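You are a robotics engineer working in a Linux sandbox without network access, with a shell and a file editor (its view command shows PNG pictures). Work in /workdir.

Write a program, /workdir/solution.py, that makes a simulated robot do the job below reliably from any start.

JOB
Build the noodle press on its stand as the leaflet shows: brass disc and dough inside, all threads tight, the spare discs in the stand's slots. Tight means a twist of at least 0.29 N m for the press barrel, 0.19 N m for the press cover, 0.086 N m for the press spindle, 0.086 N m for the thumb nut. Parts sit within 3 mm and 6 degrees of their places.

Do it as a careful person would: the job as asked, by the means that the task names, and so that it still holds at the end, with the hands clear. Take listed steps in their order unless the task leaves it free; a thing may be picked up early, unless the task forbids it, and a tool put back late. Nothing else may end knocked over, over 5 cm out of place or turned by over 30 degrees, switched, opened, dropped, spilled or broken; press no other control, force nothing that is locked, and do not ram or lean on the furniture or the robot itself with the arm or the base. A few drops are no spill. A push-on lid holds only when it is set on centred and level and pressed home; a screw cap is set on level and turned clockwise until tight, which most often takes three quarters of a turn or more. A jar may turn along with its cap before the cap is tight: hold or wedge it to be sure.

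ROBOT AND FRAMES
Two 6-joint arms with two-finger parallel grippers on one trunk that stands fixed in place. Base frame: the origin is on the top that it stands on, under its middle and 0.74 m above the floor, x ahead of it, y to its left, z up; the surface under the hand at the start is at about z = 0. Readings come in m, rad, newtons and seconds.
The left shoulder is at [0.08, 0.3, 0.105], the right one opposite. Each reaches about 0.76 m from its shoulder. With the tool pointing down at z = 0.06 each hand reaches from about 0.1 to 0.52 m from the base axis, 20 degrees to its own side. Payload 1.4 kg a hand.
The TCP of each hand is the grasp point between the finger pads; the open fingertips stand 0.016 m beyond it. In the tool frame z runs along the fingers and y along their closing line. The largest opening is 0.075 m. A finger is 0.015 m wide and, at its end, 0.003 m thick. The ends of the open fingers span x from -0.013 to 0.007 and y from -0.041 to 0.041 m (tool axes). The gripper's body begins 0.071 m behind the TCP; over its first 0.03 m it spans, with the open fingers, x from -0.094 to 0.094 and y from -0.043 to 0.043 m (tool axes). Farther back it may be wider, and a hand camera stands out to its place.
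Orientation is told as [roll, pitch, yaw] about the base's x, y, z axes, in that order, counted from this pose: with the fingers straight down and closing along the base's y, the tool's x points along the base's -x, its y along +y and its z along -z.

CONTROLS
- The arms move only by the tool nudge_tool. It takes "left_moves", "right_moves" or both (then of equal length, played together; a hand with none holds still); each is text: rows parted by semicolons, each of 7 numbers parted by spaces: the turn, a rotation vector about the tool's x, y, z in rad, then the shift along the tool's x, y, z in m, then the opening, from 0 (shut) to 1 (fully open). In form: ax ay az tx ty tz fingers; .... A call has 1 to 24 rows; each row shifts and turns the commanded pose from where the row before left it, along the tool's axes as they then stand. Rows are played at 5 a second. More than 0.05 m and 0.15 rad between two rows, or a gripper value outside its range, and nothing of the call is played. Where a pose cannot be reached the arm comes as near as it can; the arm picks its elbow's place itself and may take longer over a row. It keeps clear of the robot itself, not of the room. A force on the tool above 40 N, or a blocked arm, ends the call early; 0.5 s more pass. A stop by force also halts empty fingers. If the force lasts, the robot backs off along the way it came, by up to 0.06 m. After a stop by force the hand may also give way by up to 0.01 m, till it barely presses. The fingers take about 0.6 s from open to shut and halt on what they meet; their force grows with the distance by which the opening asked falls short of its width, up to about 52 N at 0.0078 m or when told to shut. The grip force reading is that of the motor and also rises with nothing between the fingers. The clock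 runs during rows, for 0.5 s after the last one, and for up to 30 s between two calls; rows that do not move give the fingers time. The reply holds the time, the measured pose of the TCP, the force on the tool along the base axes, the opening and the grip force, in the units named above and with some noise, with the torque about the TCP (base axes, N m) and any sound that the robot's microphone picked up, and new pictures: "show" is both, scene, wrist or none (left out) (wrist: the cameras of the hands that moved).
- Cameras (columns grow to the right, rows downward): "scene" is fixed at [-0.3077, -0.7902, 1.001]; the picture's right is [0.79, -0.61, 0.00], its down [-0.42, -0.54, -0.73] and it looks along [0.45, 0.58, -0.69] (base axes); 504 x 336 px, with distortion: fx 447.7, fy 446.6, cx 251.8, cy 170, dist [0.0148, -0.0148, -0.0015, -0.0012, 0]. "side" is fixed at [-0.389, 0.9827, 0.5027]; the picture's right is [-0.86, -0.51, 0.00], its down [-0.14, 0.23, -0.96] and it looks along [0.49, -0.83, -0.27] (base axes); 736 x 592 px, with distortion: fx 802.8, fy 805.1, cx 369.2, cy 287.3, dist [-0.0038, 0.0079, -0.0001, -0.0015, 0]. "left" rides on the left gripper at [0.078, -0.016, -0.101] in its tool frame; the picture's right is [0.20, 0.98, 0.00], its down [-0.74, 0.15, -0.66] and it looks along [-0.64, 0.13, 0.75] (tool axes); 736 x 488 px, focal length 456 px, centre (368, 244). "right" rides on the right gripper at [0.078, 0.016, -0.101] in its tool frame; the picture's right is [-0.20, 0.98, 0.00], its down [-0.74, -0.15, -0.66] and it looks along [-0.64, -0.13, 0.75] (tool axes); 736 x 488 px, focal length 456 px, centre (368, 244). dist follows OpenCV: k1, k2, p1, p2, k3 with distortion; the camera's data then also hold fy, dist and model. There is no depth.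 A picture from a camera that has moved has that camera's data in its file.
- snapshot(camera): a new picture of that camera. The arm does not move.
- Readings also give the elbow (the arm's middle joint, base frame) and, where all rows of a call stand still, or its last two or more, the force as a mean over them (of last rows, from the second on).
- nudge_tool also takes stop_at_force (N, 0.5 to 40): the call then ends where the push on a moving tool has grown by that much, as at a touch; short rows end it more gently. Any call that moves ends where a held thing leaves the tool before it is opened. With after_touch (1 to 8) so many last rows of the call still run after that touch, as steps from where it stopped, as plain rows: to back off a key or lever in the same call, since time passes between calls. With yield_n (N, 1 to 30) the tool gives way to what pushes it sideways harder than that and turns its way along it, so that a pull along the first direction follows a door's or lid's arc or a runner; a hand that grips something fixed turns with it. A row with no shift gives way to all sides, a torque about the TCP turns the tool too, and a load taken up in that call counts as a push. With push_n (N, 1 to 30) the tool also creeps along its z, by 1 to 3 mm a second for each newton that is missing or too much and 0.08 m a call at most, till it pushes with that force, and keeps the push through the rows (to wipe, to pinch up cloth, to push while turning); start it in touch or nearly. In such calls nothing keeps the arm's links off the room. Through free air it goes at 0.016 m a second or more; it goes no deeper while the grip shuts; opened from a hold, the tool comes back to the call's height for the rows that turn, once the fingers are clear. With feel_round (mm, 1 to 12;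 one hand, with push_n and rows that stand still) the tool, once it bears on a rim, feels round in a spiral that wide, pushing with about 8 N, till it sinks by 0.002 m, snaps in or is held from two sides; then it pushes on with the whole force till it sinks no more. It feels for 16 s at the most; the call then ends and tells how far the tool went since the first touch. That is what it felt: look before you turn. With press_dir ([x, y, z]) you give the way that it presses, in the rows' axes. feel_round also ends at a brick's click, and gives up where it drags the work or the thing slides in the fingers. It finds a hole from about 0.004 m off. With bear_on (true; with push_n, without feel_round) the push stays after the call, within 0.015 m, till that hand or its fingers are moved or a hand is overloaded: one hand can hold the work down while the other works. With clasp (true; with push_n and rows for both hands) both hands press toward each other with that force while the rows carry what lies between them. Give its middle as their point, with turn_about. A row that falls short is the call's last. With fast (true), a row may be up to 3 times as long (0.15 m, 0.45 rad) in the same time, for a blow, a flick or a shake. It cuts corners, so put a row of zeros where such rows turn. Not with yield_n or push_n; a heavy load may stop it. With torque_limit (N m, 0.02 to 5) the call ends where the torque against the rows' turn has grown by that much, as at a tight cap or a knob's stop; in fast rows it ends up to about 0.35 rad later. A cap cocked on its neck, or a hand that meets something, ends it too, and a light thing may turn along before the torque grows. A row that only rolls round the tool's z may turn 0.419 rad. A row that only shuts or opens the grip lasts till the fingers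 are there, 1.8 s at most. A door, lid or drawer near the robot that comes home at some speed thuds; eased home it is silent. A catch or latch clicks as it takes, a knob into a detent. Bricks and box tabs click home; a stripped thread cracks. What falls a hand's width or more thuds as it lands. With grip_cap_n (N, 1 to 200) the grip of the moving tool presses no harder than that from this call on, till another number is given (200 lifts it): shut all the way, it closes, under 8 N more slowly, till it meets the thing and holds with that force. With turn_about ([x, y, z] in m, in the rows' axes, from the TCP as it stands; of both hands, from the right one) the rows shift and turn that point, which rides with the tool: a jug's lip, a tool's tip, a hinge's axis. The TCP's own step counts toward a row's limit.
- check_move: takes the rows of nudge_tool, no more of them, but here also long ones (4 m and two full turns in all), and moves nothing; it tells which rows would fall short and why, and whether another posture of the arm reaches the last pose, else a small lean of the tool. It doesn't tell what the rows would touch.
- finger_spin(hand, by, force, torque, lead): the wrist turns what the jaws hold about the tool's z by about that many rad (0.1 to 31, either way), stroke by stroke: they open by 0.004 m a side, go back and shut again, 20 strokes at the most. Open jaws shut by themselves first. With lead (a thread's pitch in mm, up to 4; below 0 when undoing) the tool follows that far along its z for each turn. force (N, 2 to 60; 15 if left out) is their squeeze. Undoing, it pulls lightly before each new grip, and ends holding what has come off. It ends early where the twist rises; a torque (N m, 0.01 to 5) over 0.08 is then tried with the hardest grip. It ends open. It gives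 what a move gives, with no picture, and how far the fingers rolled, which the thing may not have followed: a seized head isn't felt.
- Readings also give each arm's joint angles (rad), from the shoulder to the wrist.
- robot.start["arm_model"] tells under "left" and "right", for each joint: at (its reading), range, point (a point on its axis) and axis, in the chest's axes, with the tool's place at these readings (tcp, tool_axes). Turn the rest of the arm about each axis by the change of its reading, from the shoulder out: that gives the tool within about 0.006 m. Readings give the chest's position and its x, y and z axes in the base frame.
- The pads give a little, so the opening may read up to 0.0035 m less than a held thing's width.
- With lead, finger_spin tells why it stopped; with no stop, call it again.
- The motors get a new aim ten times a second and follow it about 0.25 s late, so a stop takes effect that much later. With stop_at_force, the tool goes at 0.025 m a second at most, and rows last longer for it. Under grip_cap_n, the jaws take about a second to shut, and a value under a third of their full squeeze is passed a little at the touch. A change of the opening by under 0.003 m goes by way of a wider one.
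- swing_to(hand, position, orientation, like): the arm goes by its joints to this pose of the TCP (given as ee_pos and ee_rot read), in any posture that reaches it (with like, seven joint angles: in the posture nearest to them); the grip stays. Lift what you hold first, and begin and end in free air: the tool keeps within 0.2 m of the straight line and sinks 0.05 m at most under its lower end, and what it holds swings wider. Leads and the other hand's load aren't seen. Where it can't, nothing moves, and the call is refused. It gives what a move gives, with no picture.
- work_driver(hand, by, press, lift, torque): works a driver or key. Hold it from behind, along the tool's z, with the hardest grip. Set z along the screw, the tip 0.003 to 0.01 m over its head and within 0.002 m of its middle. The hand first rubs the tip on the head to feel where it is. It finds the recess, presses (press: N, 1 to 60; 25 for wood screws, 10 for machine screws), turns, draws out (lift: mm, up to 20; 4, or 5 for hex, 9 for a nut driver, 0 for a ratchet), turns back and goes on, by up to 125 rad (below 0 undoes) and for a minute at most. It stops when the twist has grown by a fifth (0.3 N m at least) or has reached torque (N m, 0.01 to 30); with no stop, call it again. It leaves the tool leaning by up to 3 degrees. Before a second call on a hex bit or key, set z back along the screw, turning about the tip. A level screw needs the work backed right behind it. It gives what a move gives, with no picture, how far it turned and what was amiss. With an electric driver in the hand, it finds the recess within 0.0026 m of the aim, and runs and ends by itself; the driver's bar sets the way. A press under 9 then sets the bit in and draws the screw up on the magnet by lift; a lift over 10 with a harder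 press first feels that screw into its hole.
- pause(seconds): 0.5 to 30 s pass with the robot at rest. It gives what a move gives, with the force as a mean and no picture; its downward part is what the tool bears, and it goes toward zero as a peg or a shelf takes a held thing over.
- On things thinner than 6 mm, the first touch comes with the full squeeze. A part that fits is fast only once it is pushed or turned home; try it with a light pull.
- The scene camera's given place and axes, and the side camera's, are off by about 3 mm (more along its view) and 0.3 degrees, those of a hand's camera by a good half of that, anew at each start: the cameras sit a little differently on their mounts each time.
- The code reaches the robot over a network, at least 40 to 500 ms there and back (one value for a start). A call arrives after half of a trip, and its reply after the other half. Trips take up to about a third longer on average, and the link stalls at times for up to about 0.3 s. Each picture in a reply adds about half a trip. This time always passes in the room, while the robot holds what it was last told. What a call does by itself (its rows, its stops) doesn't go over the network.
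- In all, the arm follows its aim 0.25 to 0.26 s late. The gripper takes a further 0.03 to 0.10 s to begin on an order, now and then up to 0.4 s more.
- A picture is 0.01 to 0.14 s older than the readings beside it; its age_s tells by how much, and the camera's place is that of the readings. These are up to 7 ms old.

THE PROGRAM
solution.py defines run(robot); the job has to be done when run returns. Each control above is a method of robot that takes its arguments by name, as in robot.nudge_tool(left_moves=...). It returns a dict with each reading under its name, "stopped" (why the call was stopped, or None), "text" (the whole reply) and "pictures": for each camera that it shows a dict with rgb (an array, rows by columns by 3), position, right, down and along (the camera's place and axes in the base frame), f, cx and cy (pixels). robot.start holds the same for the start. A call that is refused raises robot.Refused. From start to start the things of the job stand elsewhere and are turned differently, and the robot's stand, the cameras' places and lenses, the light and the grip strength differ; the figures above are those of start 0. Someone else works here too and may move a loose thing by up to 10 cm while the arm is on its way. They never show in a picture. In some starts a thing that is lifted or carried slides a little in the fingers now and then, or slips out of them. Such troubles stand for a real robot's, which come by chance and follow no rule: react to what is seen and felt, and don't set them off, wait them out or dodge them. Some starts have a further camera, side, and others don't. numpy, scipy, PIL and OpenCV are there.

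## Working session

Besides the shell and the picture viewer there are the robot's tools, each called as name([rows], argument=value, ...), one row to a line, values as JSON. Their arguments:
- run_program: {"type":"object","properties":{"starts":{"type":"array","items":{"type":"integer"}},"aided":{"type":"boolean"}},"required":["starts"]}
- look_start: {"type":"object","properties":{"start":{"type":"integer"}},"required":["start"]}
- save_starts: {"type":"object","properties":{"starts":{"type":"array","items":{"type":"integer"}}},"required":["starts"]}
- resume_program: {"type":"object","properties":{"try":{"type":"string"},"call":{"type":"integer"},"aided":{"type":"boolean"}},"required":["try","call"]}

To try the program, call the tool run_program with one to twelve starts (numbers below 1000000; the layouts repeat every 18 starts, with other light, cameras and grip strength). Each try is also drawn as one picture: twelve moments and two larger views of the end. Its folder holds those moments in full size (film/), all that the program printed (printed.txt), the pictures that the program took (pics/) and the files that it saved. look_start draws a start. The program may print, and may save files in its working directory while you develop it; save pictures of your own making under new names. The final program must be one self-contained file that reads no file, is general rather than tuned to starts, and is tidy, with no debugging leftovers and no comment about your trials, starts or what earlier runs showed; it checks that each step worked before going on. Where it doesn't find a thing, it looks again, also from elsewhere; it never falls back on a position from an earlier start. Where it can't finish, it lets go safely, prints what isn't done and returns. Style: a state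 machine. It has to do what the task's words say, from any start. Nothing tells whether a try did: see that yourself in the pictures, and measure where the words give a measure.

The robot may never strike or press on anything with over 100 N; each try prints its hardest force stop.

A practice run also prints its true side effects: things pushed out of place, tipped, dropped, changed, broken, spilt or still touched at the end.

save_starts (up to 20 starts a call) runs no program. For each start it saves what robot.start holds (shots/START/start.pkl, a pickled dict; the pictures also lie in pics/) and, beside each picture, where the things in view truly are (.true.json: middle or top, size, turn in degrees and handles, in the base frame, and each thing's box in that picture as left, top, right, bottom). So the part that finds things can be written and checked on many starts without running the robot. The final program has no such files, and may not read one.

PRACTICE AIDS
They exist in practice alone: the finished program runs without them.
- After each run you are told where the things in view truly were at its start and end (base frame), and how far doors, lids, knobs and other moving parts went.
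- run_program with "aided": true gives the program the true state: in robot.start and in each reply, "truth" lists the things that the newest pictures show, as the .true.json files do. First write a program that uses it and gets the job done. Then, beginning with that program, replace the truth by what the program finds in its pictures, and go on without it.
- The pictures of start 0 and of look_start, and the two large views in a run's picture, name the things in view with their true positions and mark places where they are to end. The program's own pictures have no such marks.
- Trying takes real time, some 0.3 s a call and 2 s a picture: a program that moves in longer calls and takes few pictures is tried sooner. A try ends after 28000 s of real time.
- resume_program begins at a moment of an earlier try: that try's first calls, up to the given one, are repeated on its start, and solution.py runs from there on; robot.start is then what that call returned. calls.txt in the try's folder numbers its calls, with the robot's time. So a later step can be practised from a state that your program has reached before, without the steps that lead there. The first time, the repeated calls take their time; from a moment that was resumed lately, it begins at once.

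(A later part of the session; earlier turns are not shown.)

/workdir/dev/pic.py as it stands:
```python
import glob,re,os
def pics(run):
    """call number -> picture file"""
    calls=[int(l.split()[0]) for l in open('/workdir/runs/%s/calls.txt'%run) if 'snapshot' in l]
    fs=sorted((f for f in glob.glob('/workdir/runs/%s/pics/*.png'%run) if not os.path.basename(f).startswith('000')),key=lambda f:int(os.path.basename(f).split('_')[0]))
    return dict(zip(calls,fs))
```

View /workdir/runs/063_start258/film.png

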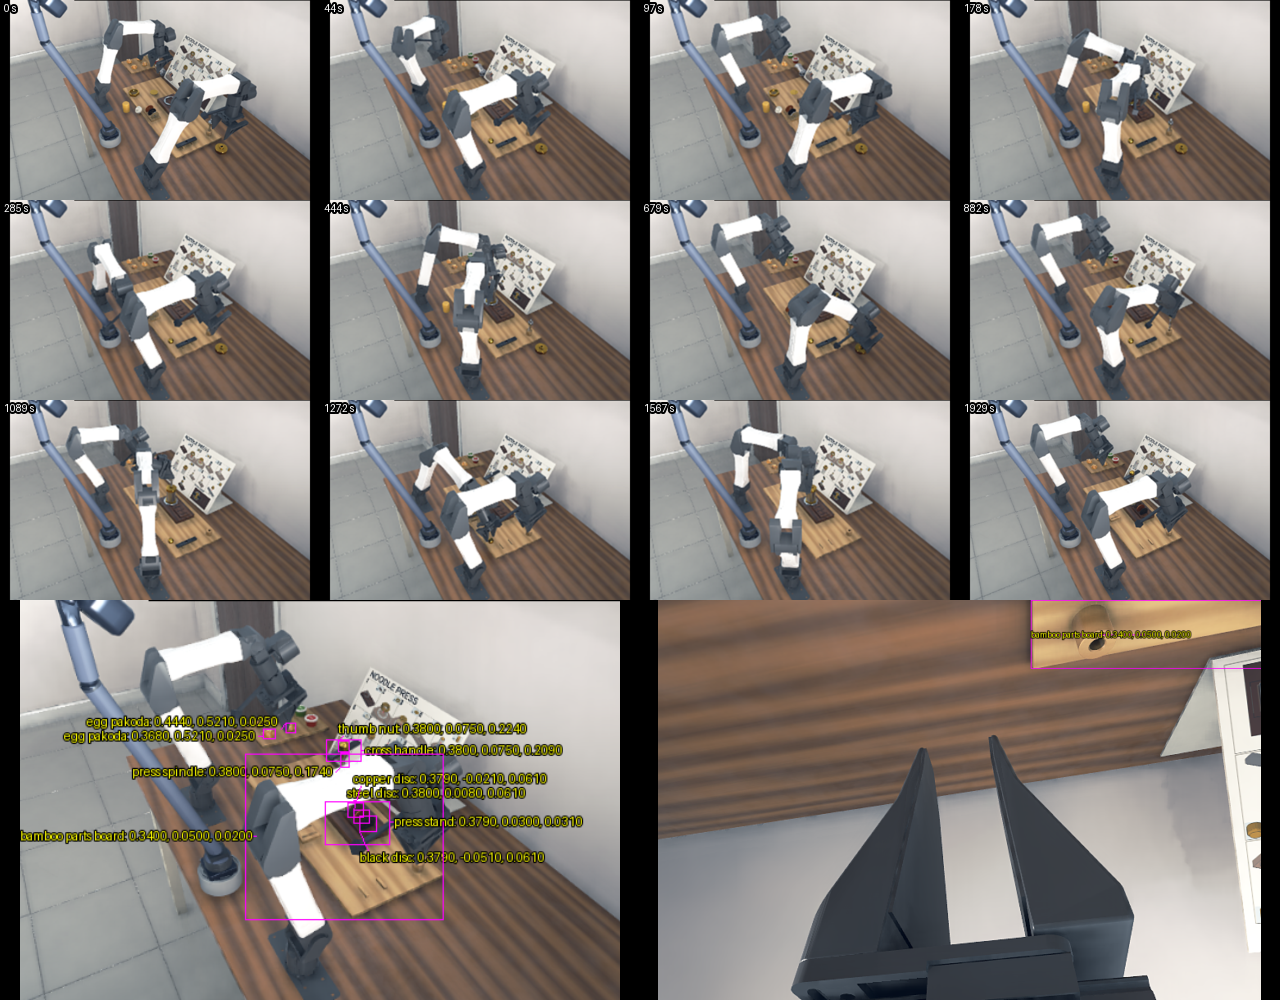

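```bash
cd /workdir; cp solution.py dev/solution_063.py; cat src/00_doc.py src/45_room.py src/60_find.py src/90_run.py
```

```text
"""Builds the noodle press on its stand, step by step as its leaflet shows.

The parts are known by their shapes, which are fitted to the edges in the cameras' pictures. The
board that shows in them tells where each hand truly is. One hand brings a part while the other's
camera watches, threads are run in and then tightened by torque, and each step ends with a look at
whether the part sits in its place. Job, at the end of this file, is the state machine.
"""

# ---------------------------------------------------------------------------------------------
# What stands where, and the room that an arm takes up
# ---------------------------------------------------------------------------------------------

class Room:
    def __init__(self, board):
        self.board, self.stand = board, board @ STAND_ON_BOARD
        self.leaflets = [board @ pose([0.145, y, 0]) @ LEAFLET_LEAN for y in (-0.09, 0.09)]
        self.places = {name: board @ place for name, place in LAID_OUT.items()}
        self.lost = dict.fromkeys(LOOSE)  # the parts to be sought, with their last poses if any
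        self.mounted = []

    def put(self, name, place):
        self.places[name] = place
        self.lost.pop(name, None)

    def lose(self, name):
        self.lost[name] = self.places.pop(name)

    def move_stand(self, move):
        self.stand = move @ self.stand
        self.places.update({name: move @ self.places[name] for name in self.mounted})

    def thing(self, name):
        return KINDS[name].shape, self.places[name]

    def middle(self, name):
        return apply(self.places[name], KINDS[name].middle)

    def slabs(self):
        return [(BOARD, self.board), (STAND, self.stand)]

    def slots(self, name):
        """The poses in which a part can be back on its rest, or stand or lean in a slot."""
        if name not in SPARES:
            return [self.board @ LAID_OUT[name]] if name in LAID_OUT else []
        leans = turn_about(-0.017 * Y, np.outer([-10, 0, 10], X) * DEG)
        return [slot @ lean for spare in SPARES for lean in leans
                for slot in (self.board @ LAID_OUT[spare], self.stand @ SLOTS[spare])]

    def press(self, without=()):
        """The stand and what shows of the press so far."""
        return [(STAND, self.stand)] + [
            self.thing(name) for name, place in self.places.items()
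            if norm((place - self.stand)[:2, 3]) < MM and name not in (*INNER, *without)]

    def things(self, without=()):
        return self.slabs() + [self.thing(name) for name in self.places if name not in without]

    def obstacles(self, without=()):
        return (self.things(without) + [(LEAFLET_ROOM, place) for place in self.leaflets]
                + [(POLE, np.eye(4)), (PLATTER, self.board), (TABLE, np.eye(4))])

    def clearance(self, name, points):
        """How far these points lie from all but this part."""
        return np.min([shape.distance(apply(inv(place), points))
                       for shape, place in self.obstacles([name])], 0)

    def bears(self, name, place):
        """Whether a part could stay in this pose."""
        kind = KINDS[name]
        points = apply(place, kind.shape.rows[:, :3])
        gaps = self.clearance(name, points)
        feet = (points[gaps < 4 * MM] - apply(place, kind.middle))[:, :2]
        return (gaps.min() > -6 * MM
                and (feet @ unit(circle(1)).T).max(0, initial=-1).min() > -3 * MM)

    def ground(self, points):
        """The height of the table, the board or the stand under each point."""
        heights = np.zeros(points.shape[:-1])
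        for shape, place in self.slabs():
            local = apply(inv(place), points)
            for prism in shape.prisms:
                heights[prism.beside(local) < 0] = place[2, 3] + prism.high
        return heights

    def lowered(self, kind, places):
        """A part's poses moved up or down until it touches the ground."""
        feet = apply(places, np.vstack([kind.corners, 0 * kind.middle, 2 * kind.middle]))
        return shifted(places, (self.ground(feet) - feet[..., 2]).max(-1)[..., None] * Z)

    def resting(self, kind, attitude, spots):
        """The poses of a part in this attitude, set down with its middle over each spot."""
        return self.lowered(kind, pose(spots) @ attitude @ pose(-kind.middle))

    def levelled(self, kind, place):
        """The pose in which a part that leans a little comes to rest."""
        return self.lowered(kind, turn_about(apply(place, kind.middle), -lean_of(place)) @ place)


# Balls (x, y, z, radius) in the tool frame that cover a shut finger, and the rest of a right hand.
FINGER_BALLS = MM * np.array([
    [5, 1.5, 14.5, 1.5], [-6.5, 1.5, 14.5, 1.5], [5, 2.2, 5, 2.5], [4.5, 3, -5, 3.3],
    [4, 4, -15, 4.5], [2, 7, -28, 7.5], [0, 10, -42, 11], [-2, 13, -57, 16], [-13, 2, 6, 2.5],
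    [-20, 3, -4, 3.3], [-7, 3, -4, 3.3], [-28, 4, -15, 4.5], [-11, 4, -15, 4.5], [-38, 6, -28, 7],
    [-18, 7, -30, 8], [-52, 8, -42, 9], [-26, 10, -43, 11], [-70, 11, -53, 13], [-88, 12, -61, 15],
    [-25, 13, -59, 15], [-48, 13, -59, 15]])
HAND_BALLS = MM * np.array(
    [[x, y, -81, 14] for x in (-6, -31, -57, -82) for y in (-31, 0, 31)]
    + [[10, 8, -118, 15], [35, 11, -116, 15], [60, 14, -113, 15], [86, 17, -110, 24],
       [-44, 0, -105, 38], [-80, 0, -100, 22], [-44, 0, -140, 37], [-44, 0, -175, 38]])
# The arm's balls: the two wrist motors, the forearm, and last the upper arm and the foot.
LINK_RADII = MM * np.array([41, 44, 42, 50, 60, 62, 48, 44, 44, 50, 52])
UPRIGHT_LINKS = 5
# Roughly what the robot itself keeps between the hand and the upper arm.
GUARD_BALLS = MM * np.array([[-35, 0, -115, 85], [76, 20, -155, 25]])


def ball_gaps(centres, radii, other_centres, other_radii):
    apart = norm(centres[..., :, None, :] - other_centres[..., None, :, :], axis=-1)
    return (apart - radii[:, None] - other_radii).min((-1, -2))


# ---------------------------------------------------------------------------------------------
# Finding the loose parts
# ---------------------------------------------------------------------------------------------

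TILE = 0.08
FIXTURES = Shape(*BOARD.prisms[1:])


def grid(half, step):
    marks = np.arange(-half, half + step / 2, step)
    return np.array([[x, y, 0] for x in marks for y in marks])


def tipped(angles, ways):
    """Attitudes that lean by each of these angles toward so many sides."""
    axes = about(Z, np.arange(ways) * 2 * np.pi / ways)[:, :3, 0]
    return [about(axis, angle * DEG) for angle in angles for axis in axes]


ATTITUDES = {RING: list(about(Z, np.array([0, 20, 40]) * DEG)),
             BARREL: tipped([0], 1) + tipped([90], 20)[:10],
             DOUGH: tipped([0], 1) + tipped([90], 12)[:6],
             PISTON: tipped([0], 1) + tipped([35], 4),
             COVER: tipped([0], 1) + tipped([15], 4),
             SPINDLE: tipped([84], 24),
             HANDLE: list(about(Z, np.arange(0, 180, 10) * DEG)),
             NUT: tipped([0], 1),
             **{name: tipped([0], 1) + tipped([30], 6) for name in (BRASS, *SPARES)}}


def all_attitudes(name):
    """The ways in which a part may lie, the likeliest first. ATTITUDES has the common ones."""
    low = tipped([0, 180], 1) + tipped([18, 38], 6)
    if KINDS[name].shape is DISC:
        return low + tipped([55], 8)
    if name == SPINDLE:
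        return tipped([84, 73, 95, 106], 48)
    if name == HANDLE:
        leans = [*about(Y, np.array([0, 12, -12, 25, -25, 42, -42]) * DEG), about(X, np.pi / 2)]
        return [turn @ lean for lean in leans for turn in ATTITUDES[HANDLE]]
    turns = ATTITUDES[RING] if name == RING else [np.eye(4)]
    return [lean @ turn for lean in low + tipped([90], 12) + tipped([135], 8) for turn in turns]


def best_views(views, points, count):
    """The views that show the most of these points from near by."""
    worth = np.array([view.sees(points).mean() / norm(view.eye - points.mean(0)) for view in views])
    return [views[i] for i in np.argsort(-worth)[:count] if worth[i] > 0.5]


def best_spot(views, room, kind, attitude, spots, slack):
    """How well the pictures show a part in this attitude at the best of these spots, and where."""
    places = room.resting(kind, attitude, spots)
    centre = places[len(places) // 2]
    rates = rate_moves(views, kind.shape, centre, places @ inv(centre), slack, 70, PARALLEL)
    return rates.max(), places[rates.argmax()]


def best_first(found):
    return [place for _, place in sorted(found, key=lambda pair: -pair[0])]


def bore_shows(view, place):
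    """1 if the nut shows a dark bore in an even face, -1 if not, and 0 if that side is averted."""
    rings = apply(place, np.c_[np.r_[circle(3), circle(17)], np.zeros(80)])
    bore, face = view.lab[view.index(view.project(rings))][:, 0].reshape(2, -1)
    contrast = np.median(face - bore) - 2.5 * np.median(np.abs(face - np.median(face))) - 5
    return np.sign(contrast) * (unit(place[:3, 3] - view.eye) @ place[:3, 2] > 0.45)


def other_way_up(views, name, place, others=()):
    """By how much the pictures show a part better if it is turned over."""
    kind, gain, count = KINDS[name], 0, 40
    for view in views if name in (RING, PISTON, COVER, NUT) else []:
        for sign, guess in ((-2, place), (2, place @ kind.over)):
            fit = search([view], kind.shape, guess, spread(2.5, 1.5), apply(guess, kind.middle),
                         others, 3, 600)
            fit.score += 0.25 * bore_shows(view, fit.place) if name == NUT else 0
            gain, count = gain + sign * fit.evidence, count + fit.count
    return gain / count


def barrel_top(place, room):
    """The barrel's ends look alike. Its top is taken to point the way it last did, or at first
    upward or outward, until the other end fails to take the ring's thread."""
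    last, middle = room.lost.get(BARREL), apply(place, KINDS[BARREL].middle)
    top = 2 * Z + unit(middle - room.stand[:3, 3]) if last is None else last[:3, 2]
    return place if place[:3, 2] @ top > 0 else place @ KINDS[BARREL].over


def settle(views, room, name, spot):
    """The pose of a part near a spot, however it may lie there."""
    kind, spots = KINDS[name], spot * [1, 1, 0] + grid(12 * MM, 3 * MM)
    found = [best_spot(views, room, kind, attitude, spots, 3) for attitude in all_attitudes(name)]
    slots = [slot for slot in room.slots(name) if norm(slot[:3, 3] - spot) < 0.015]
    places = [Fit(views, kind.shape, place, spread(4, 6), (8, 5, 4), (), spot).place
              for place in [found[0][1], *best_first(found[1:])[:7], *slots]]
    evidence = [sum(Fit([view], kind.shape, place, spread(1.5, 0.5), (4, 3), (), spot).evidence
                    for view in views) for place in places]
    place = places[np.argmax(evidence)]
    if other_way_up(views, name, place) > 0.02 * place[2, 2]:
        place = search(views, kind.shape, place @ kind.over, spread(3, 3), spot, slack=3).place
    return barrel_top(place, room) if name == BARREL else place


def credit(views, room, name, place):
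    """How well the pictures show a part there; less if little of it shows, or nothing bears it."""
    shape = KINDS[name].shape
    shown = max(view.sees(view.contour(shape, place)[0]).mean() for view in views)
    borne = 1 if room.bears(name, place) else 0.7
    dbg("   candidate", rate_place(views, shape, place, 3) * min(shown / 0.6, 1) * borne, apply(place, KINDS[name].middle) / MM, tilt(place) / DEG, borne)
    return rate_place(views, shape, place, 3) * min(shown / 0.6, 1) * borne


def sighting(views, room, name, tiles, attitudes):
    """How well the pictures show a part within these square patches of ground, and its pose."""
    kind, spots, settled = KINDS[name], [], [(0.0, None)]
    found = [(rate_place(views, kind.shape, slot, 4) + 0.1, slot) for slot in room.slots(name)]
    for tile in tiles:
        patch = tile + grid(TILE / 2, 5 * MM)
        near = best_views(views, patch[::5] + 0.02 * Z, 5)
        found += [best_spot(near, room, kind, attitude, patch, 4) for attitude in attitudes if near]
    for place in best_first(found):
        spot = apply(place, kind.middle)
        if (len(spots) < 6 and all(norm(spot - other) > 0.02 for other in spots)
                and room.clearance(name, spot) > min(3 * MM, kind.middle[2] / 2)):
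            spots.append(spot)
            near = best_views(views, apply(place, kind.corners), 5)
            if near:
                place = settle(near, room, name, spot)
                settled.append((credit(near, room, name, place), place))
    rate, place = max(settled, key=lambda pair: pair[0])
    slight = 8 if name in (RING, COVER, DOUGH, PISTON, NUT) else 4
    if rate and name != SPINDLE and norm(lean_of(place)) < slight * DEG:
        place = room.levelled(kind, place)
    return rate, place


def find_board(views):
    """The board's pose from the fixed cameras, and how well they show it."""
    shape, found = Group(Room(np.eye(4)).things()), []
    moves = pose(grid(0.1, 8 * MM))
    for spot in ([0.33, y, 0] for y in (-0.2, 0, 0.2)):
        for place in pose(spot) @ about(Z, np.arange(-24, 25, 3) * DEG):
            rates = rate_moves(views, shape, place, moves, 3)
            found.append((rates.max(), moves[rates.argmax()] @ place))
    place = best_first(found)[0]
    fits = [Fit([view], shape, place, spread([8, 8, 0.01], [0.01, 0.01, 2]), (8, 5, 3, 2))
            for view in views]
    twist = np.average([twist_between(place, fit.place) for fit in fits], 0,
                       [fit.score * fit.count + 1e-6 for fit in fits])
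    return twisted(place, twist, place[:3, 3]), max(rate for rate, _ in found)


def find_leaflet(views, board):
    """The leaflet's pose behind the board, and how well the pictures show it."""
    shifts = [[x * MM, y * MM, 0] for x in range(-30, 31, 3) for y in range(-160, 161, 4)]
    moves, found = board @ pose(shifts) @ inv(board), []
    for turn in about(Z, np.arange(-9, 10, 1.5) * DEG):
        place = board @ pose([0.157, 0, 0]) @ turn @ LEAFLET_LEAN
        rates = rate_moves(views, LEAFLET, place, moves, 4)
        found.append((rates.max(), moves[rates.argmax()] @ place))
    return best_first(found)[0], max(rate for rate, _ in found)


def holes_in_place(view, centre):
    """How many of the brass disc's 37 holes, on circles 5 mm apart, lie level round a centre."""
    light = view.lab[..., 0]
    around = cv2.morphologyEx(light, cv2.MORPH_CLOSE, np.ones((7, 7), np.uint8))
    dark = (light == cv2.erode(light, np.ones((5, 5), np.uint8))) & (light < 0.85 * around)
    rays = view.rays(np.argwhere(dark)[:, ::-1])
    holes = view.eye - centre + rays * (centre - view.eye)[2] / rays[:, 2:]
    holes = holes[norm(holes, axis=1) < 18 * MM]
    radii = norm(holes - grid(1.6 * MM, 0.2 * MM)[:, None], axis=2)
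    dbg("holes", (np.abs(wrap(radii, 5 * MM)) < 0.4 * MM).sum(1).max())
    return (np.abs(wrap(radii, 5 * MM)) < 0.4 * MM).sum(1).max()


def run(robot):
    job = Job(robot)
    job.run(job.wake)
```

```bash
cd /workdir; cat > dev/ends.py <<'EOF'
import cv2,glob,numpy as np,sys,re,os
ims=[]
for d in sorted(glob.glob('/workdir/runs/%s_*'%sys.argv[1])):
    fs=sorted(glob.glob(d+'/pics/*left.*g'),key=lambda f:int(re.match(r'\d+',os.path.basename(f)).group()))
    im=cv2.imread(fs[-1])[::-1,::-1]; im=cv2.resize(im,None,fx=.6,fy=.6,interpolation=cv2.INTER_AREA)
    cv2.putText(im,d[-3:]+' '+os.path.basename(fs[-1]),(3,14),0,.5,(0,0,255),1); ims.append(im)
while len(ims)%3: ims.append(ims[-1]*0)
cv2.imwrite('/workdir/v/a.png',np.vstack([np.hstack(ims[i:i+3]) for i in range(0,len(ims),3)]))
EOF
python3 dev/ends.py 063; ls runs/063_start258/pics | wc -l; tail -3 runs/063_start258/calls.txt | cut -c1-200; df -h /workdir | tail -1
```

```text
452
1154 1926.2 s nudge_tool
1155 1926.5 s check_move
1156 1929.2 s nudge_tool
/dev/vda        252G   14G   69G  17% /
```

View /workdir/v/a.png

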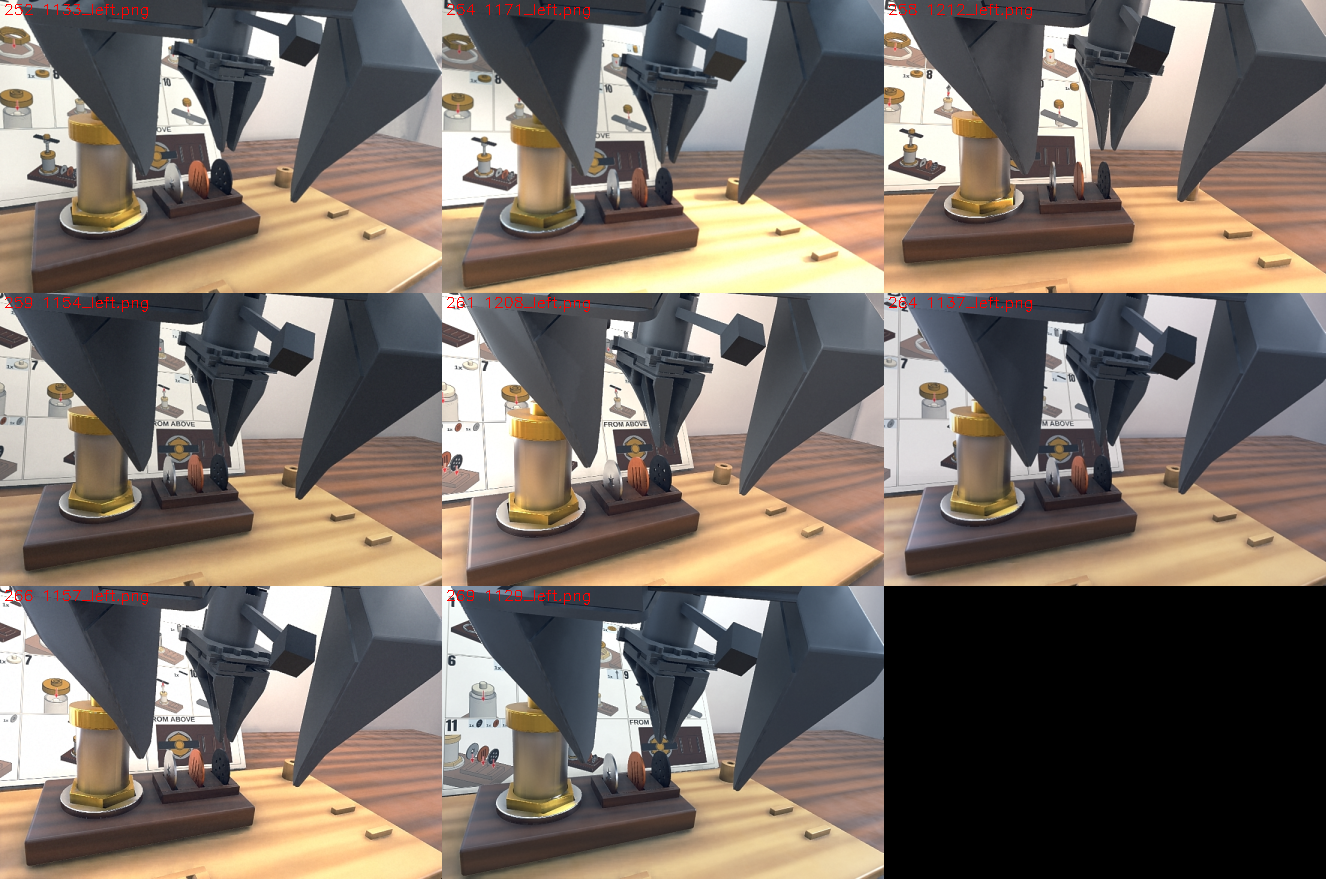

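```bash
cd /workdir; grep -h "^Setback" runs/0[4-6]*/printed.txt | sed 's/[0-9.]\+/N/g' | cut -c1-110 | sort | uniq -c | sort -rn | head -40; for f in $(grep -l "SETBACK a pose is out" runs/0[3-6]*/log.txt); do echo $f; grep -B4 "SETBACK a pose is out" $f | cut -c1-140 | head -6; done
```

```text
     12 Setback in pick: the cross handle isn't where it was
      2 Setback in pick: the thumb nut lies the other way up
      2 Setback in pick: the press cover lies the other way up
      2 Setback in pick: stopped in row N (left hand): the held thing left the tool; the commanded pose is now the mea
      2 Setback in insert: a pose is out of reach
      1 Setback in pick: the thumb nut isn't where it was
      1 Setback in pick: the six-sided ring isn't where it was
      1 Setback in pick: the press cover isn't where it was
      1 Setback in pick: the piston isn't where it was
      1 Setback in pick: the left arm fell short
      1 Setback in pick: stopped in row N (right hand): the held thing left the tool; the commanded pose is now the me
      1 Setback in insert: the cross handle doesn't go in
      1 Setback in carry: stopped in row N (left hand): the held thing left the tool; the commanded pose is now the me
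runs/036_start158/log.txt
 217   302   creep 0.33 [-7.33 -2.52  4.83 -0.18  1.52  0.19] [ 2.21  5.58 -6.33 -9.8   3.36 -3.63]
 218   303   creep 0.67 [-7.15 -2.27  6.49 -0.18  1.42 -0.04] [  4.34   7.29  -3.65 -27.69   5.64  -7.19]
 219   304   creep 1.00 [-6.67 -1.41  7.94 -0.3   1.09  0.08] [  6.52   9.81   1.28 -47.77   7.69  -8.82]
 219   304   lowered 6.02 [-6.86 -1.44 13.83 -0.3   1.09  0.08]
 221   306 SETBACK a pose is out of reach
```

```bash
cd /workdir; cat dev/pv.py; awk '{print $1,$2,$4}' runs/063_start258/calls.txt | awk 'BEGIN{p=""} {c=substr($3,1,1); if($3=="nudge_tool")c="n"; if($3=="snapshot")c="S"; if($3=="check_move")c="."; if($1%100==0) printf("\n%d %d ",$1,$2); printf("%s",c)}'
```

```text
# pv.py run cols scale n n n : contact sheet of the program's pictures (flipped)
import sys,cv2,numpy as np
from pic import pics
P=pics(sys.argv[1]); cols=int(sys.argv[2]); s=float(sys.argv[3]); ims=[]
for a in sys.argv[4:]:
    for n in ([k for k in P if int(a.split('-')[0])<=k<=int(a.split('-')[1])] if '-' in a else [int(a)]):
        im=cv2.resize(cv2.imread(P[n])[::-1,::-1],(int(736*s),int(488*s)),interpolation=cv2.INTER_AREA); cv2.putText(im,'%d %s'%(n,P[n].split('_')[-1][0]),(3,14),0,0.5,(0,0,255),2); ims.append(im)
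ims+=[0*ims[0]]*(-len(ims)%cols); cv2.imwrite('/workdir/v/a.png',np.vstack([np.hstack(ims[i:i+cols]) for i in range(0,len(ims),cols)]))
nnsSnnsSSS.nS.nS.nS.nS.nS.nS.nS.nS.nS.nS.nS.nS.n.nS.nS.nS.nS.nS.nS.nS.nS.nS.nS.nS.nS.n..nSnSnnnnnnS
100 149 .nSn.nS.nSSnnnnnnnnnnnnnSS.n..nSnSnnnnnnS.nSn.nS.nSSnnnnnnnnnnnnnSS.n..nSnSnnnnnnS.nnSnnnnnnnnnnnnS.
200 293 nn..nSnSnnnnnnS.nSn.nS.nSSnnnnnnnnnnnnnn.n.nSn.nS.nSSnnnnnnnnnnnnnnnSS.n.nS.nnSnSnnnnnnnnnnnnnnSSnnS
300 468 nnnnnnnnnnnnnnSSnnSnnnnSSnnnnnnnnnnnnnnSS.n..nSnSnnnnnnnnS.nSn.nS.nSSnnnnnnnnnnnnnnnnnnnnn.nSS.n..nS
400 620 nSnnnnnnS.nSn.nS.nSSnnnnnnnnnnnnnnnn.nSS.n..nSnSnnnnnnS.nSn.nS.nSSnnnnnnnnnnnnnnnSS.nS.nSnSnnnnnnnnn
500 769 nnnnnSSnnSnnnnnnnnnnnnnnSSnnSnnnnSSnnnnnnnnnnnnnnnnnnSS.n..nSnSnnnnnnnS.nSn.nS.nSSnnnnnnnnnnnnnnSS.n
600 928 S.nSnSnnnnnnnnnnnnnnSSnnSnnnnnnnnnnnnnnSSnnSnnnnnnnnnnnnnnSSnnSnnnnnnnnnnnnnnSSnnnnnnnnnnnnnnnnnnnnn
700 1143 nnnnnnSnnnnSSnnnnnnnnnnnnnnnnSS.nS.nS.nS.n..nSnSnnnnnnS.nSn.nS.nSSnnnnnnnnnnnnnnnnnnnnSS.n..nSnSnnnn
800 1278 nnS.nSn.nS.nSSnnnnnnnnnnnnnnSS.nS.nSnSnnnnnnnnnnnnnnSSnnSnnnnnnnnnnnnnnSSnnSnnnnnnnnnnnnnnSSnnSnnnnn
900 1490 nnnnnnnnnSSnnSnnnnnnnnnnnnnnSSnnSnnnnnnnnnnnnnnSSnnSnnnnnnnnnSSnnnnnnnnnnnnnnnnnnnnnnnnnnnSnnnnSSnnn
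1000 1685 nnnnnnnSS.n..nSnSnnnnnSnnnnnnS.nSn.nS.nSSnnnnnnnnnnnnnnnnSS.nnn..nSnSnnnnnnS.nSn.nS.nSSnnnnnnnnnnnnn
1100 1846 nnnSS.n..nSnSnnnnnnS.nSn.nS.nSSnnnnnnnnnnnnnnnnSSnn.nnn.n
```

```bash
cd /workdir/dev; python3 pv.py 063_start258 4 0.44 204-275 2>&1 | tail -2; sed -n 222,243p ../runs/063_start258/calls.txt | tr '\n' ';'; echo;  awk '{print $1,$2,$4}' ../runs/061_start239/calls.txt | awk 'BEGIN{p=""} {c=substr($3,1,1); if($3=="nudge_tool")c="n"; if($3=="snapshot")c="S"; if($3=="check_move")c="."; if($1%100==0) printf("\n%d %d ",$1,$2); printf("%s",c)}' | head -5
```

```text
222 322.8 s check_move;223 325.6 s nudge_tool;224 325.8 s snapshot;225 326.9 s snapshot;226 329.1 s nudge_tool;227 330.1 s nudge_tool;228 331.0 s nudge_tool;229 332.1 s nudge_tool;230 333.0 s nudge_tool;231 334.0 s nudge_tool;232 334.9 s nudge_tool;233 335.9 s nudge_tool;234 336.8 s nudge_tool;235 342.4 s nudge_tool;236 347.9 s nudge_tool;237 353.5 s nudge_tool;238 359.1 s nudge_tool;239 361.2 s nudge_tool;240 361.5 s check_move;241 364.1 s nudge_tool;242 364.5 s check_move;243 365.9 s nudge_tool;
nnsSnnsSSS.nS.nS.nS.nS.nS.nS.nS.nS.nS.nS.nS.nS.n.nS.nS.nS.nS.nS.nS.nS.nS.nS.nS.nS.nS.n..nSnSnnnnnnS
100 158 .nSn.nS.nSSnnnnnnnnnnnnnnSS.n..nSnSnnnnnnS.nSn.nS.nSSnnnnnnnnnnnnnnnnnnnnnnnSS.n..nSnSnnnnnnS.nnSn.n
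200 299 S.nSSnnnnnnnnnnnnnnnSS.nS.nnSnSnnnnnnnnnnnnnnSSnnSnnnnnnnnnnnnnnSSnnSnnnnSSnnnnnnnnnnnnnnSS.n..nSnSn
300 488 nnnnnnnnS.nSn.nS.nSSnnnnnnnnnnnnnnnnnnnnn.nSS.n..nSnSnnnnnnnS.nSn.nS.nSSnnnnnnnnnnnnnnnnn.nSS.n..nSn
400 623 SnnnnnnnS.nSn.nS.nSSnnnnnnnnnnnnnnnSS.n.nS.nSnSnnnnnnnnnnnnnnSSnnSnnnnnnnnnnnnnnSSnnSnnnnSSnnnnnnnnn
```

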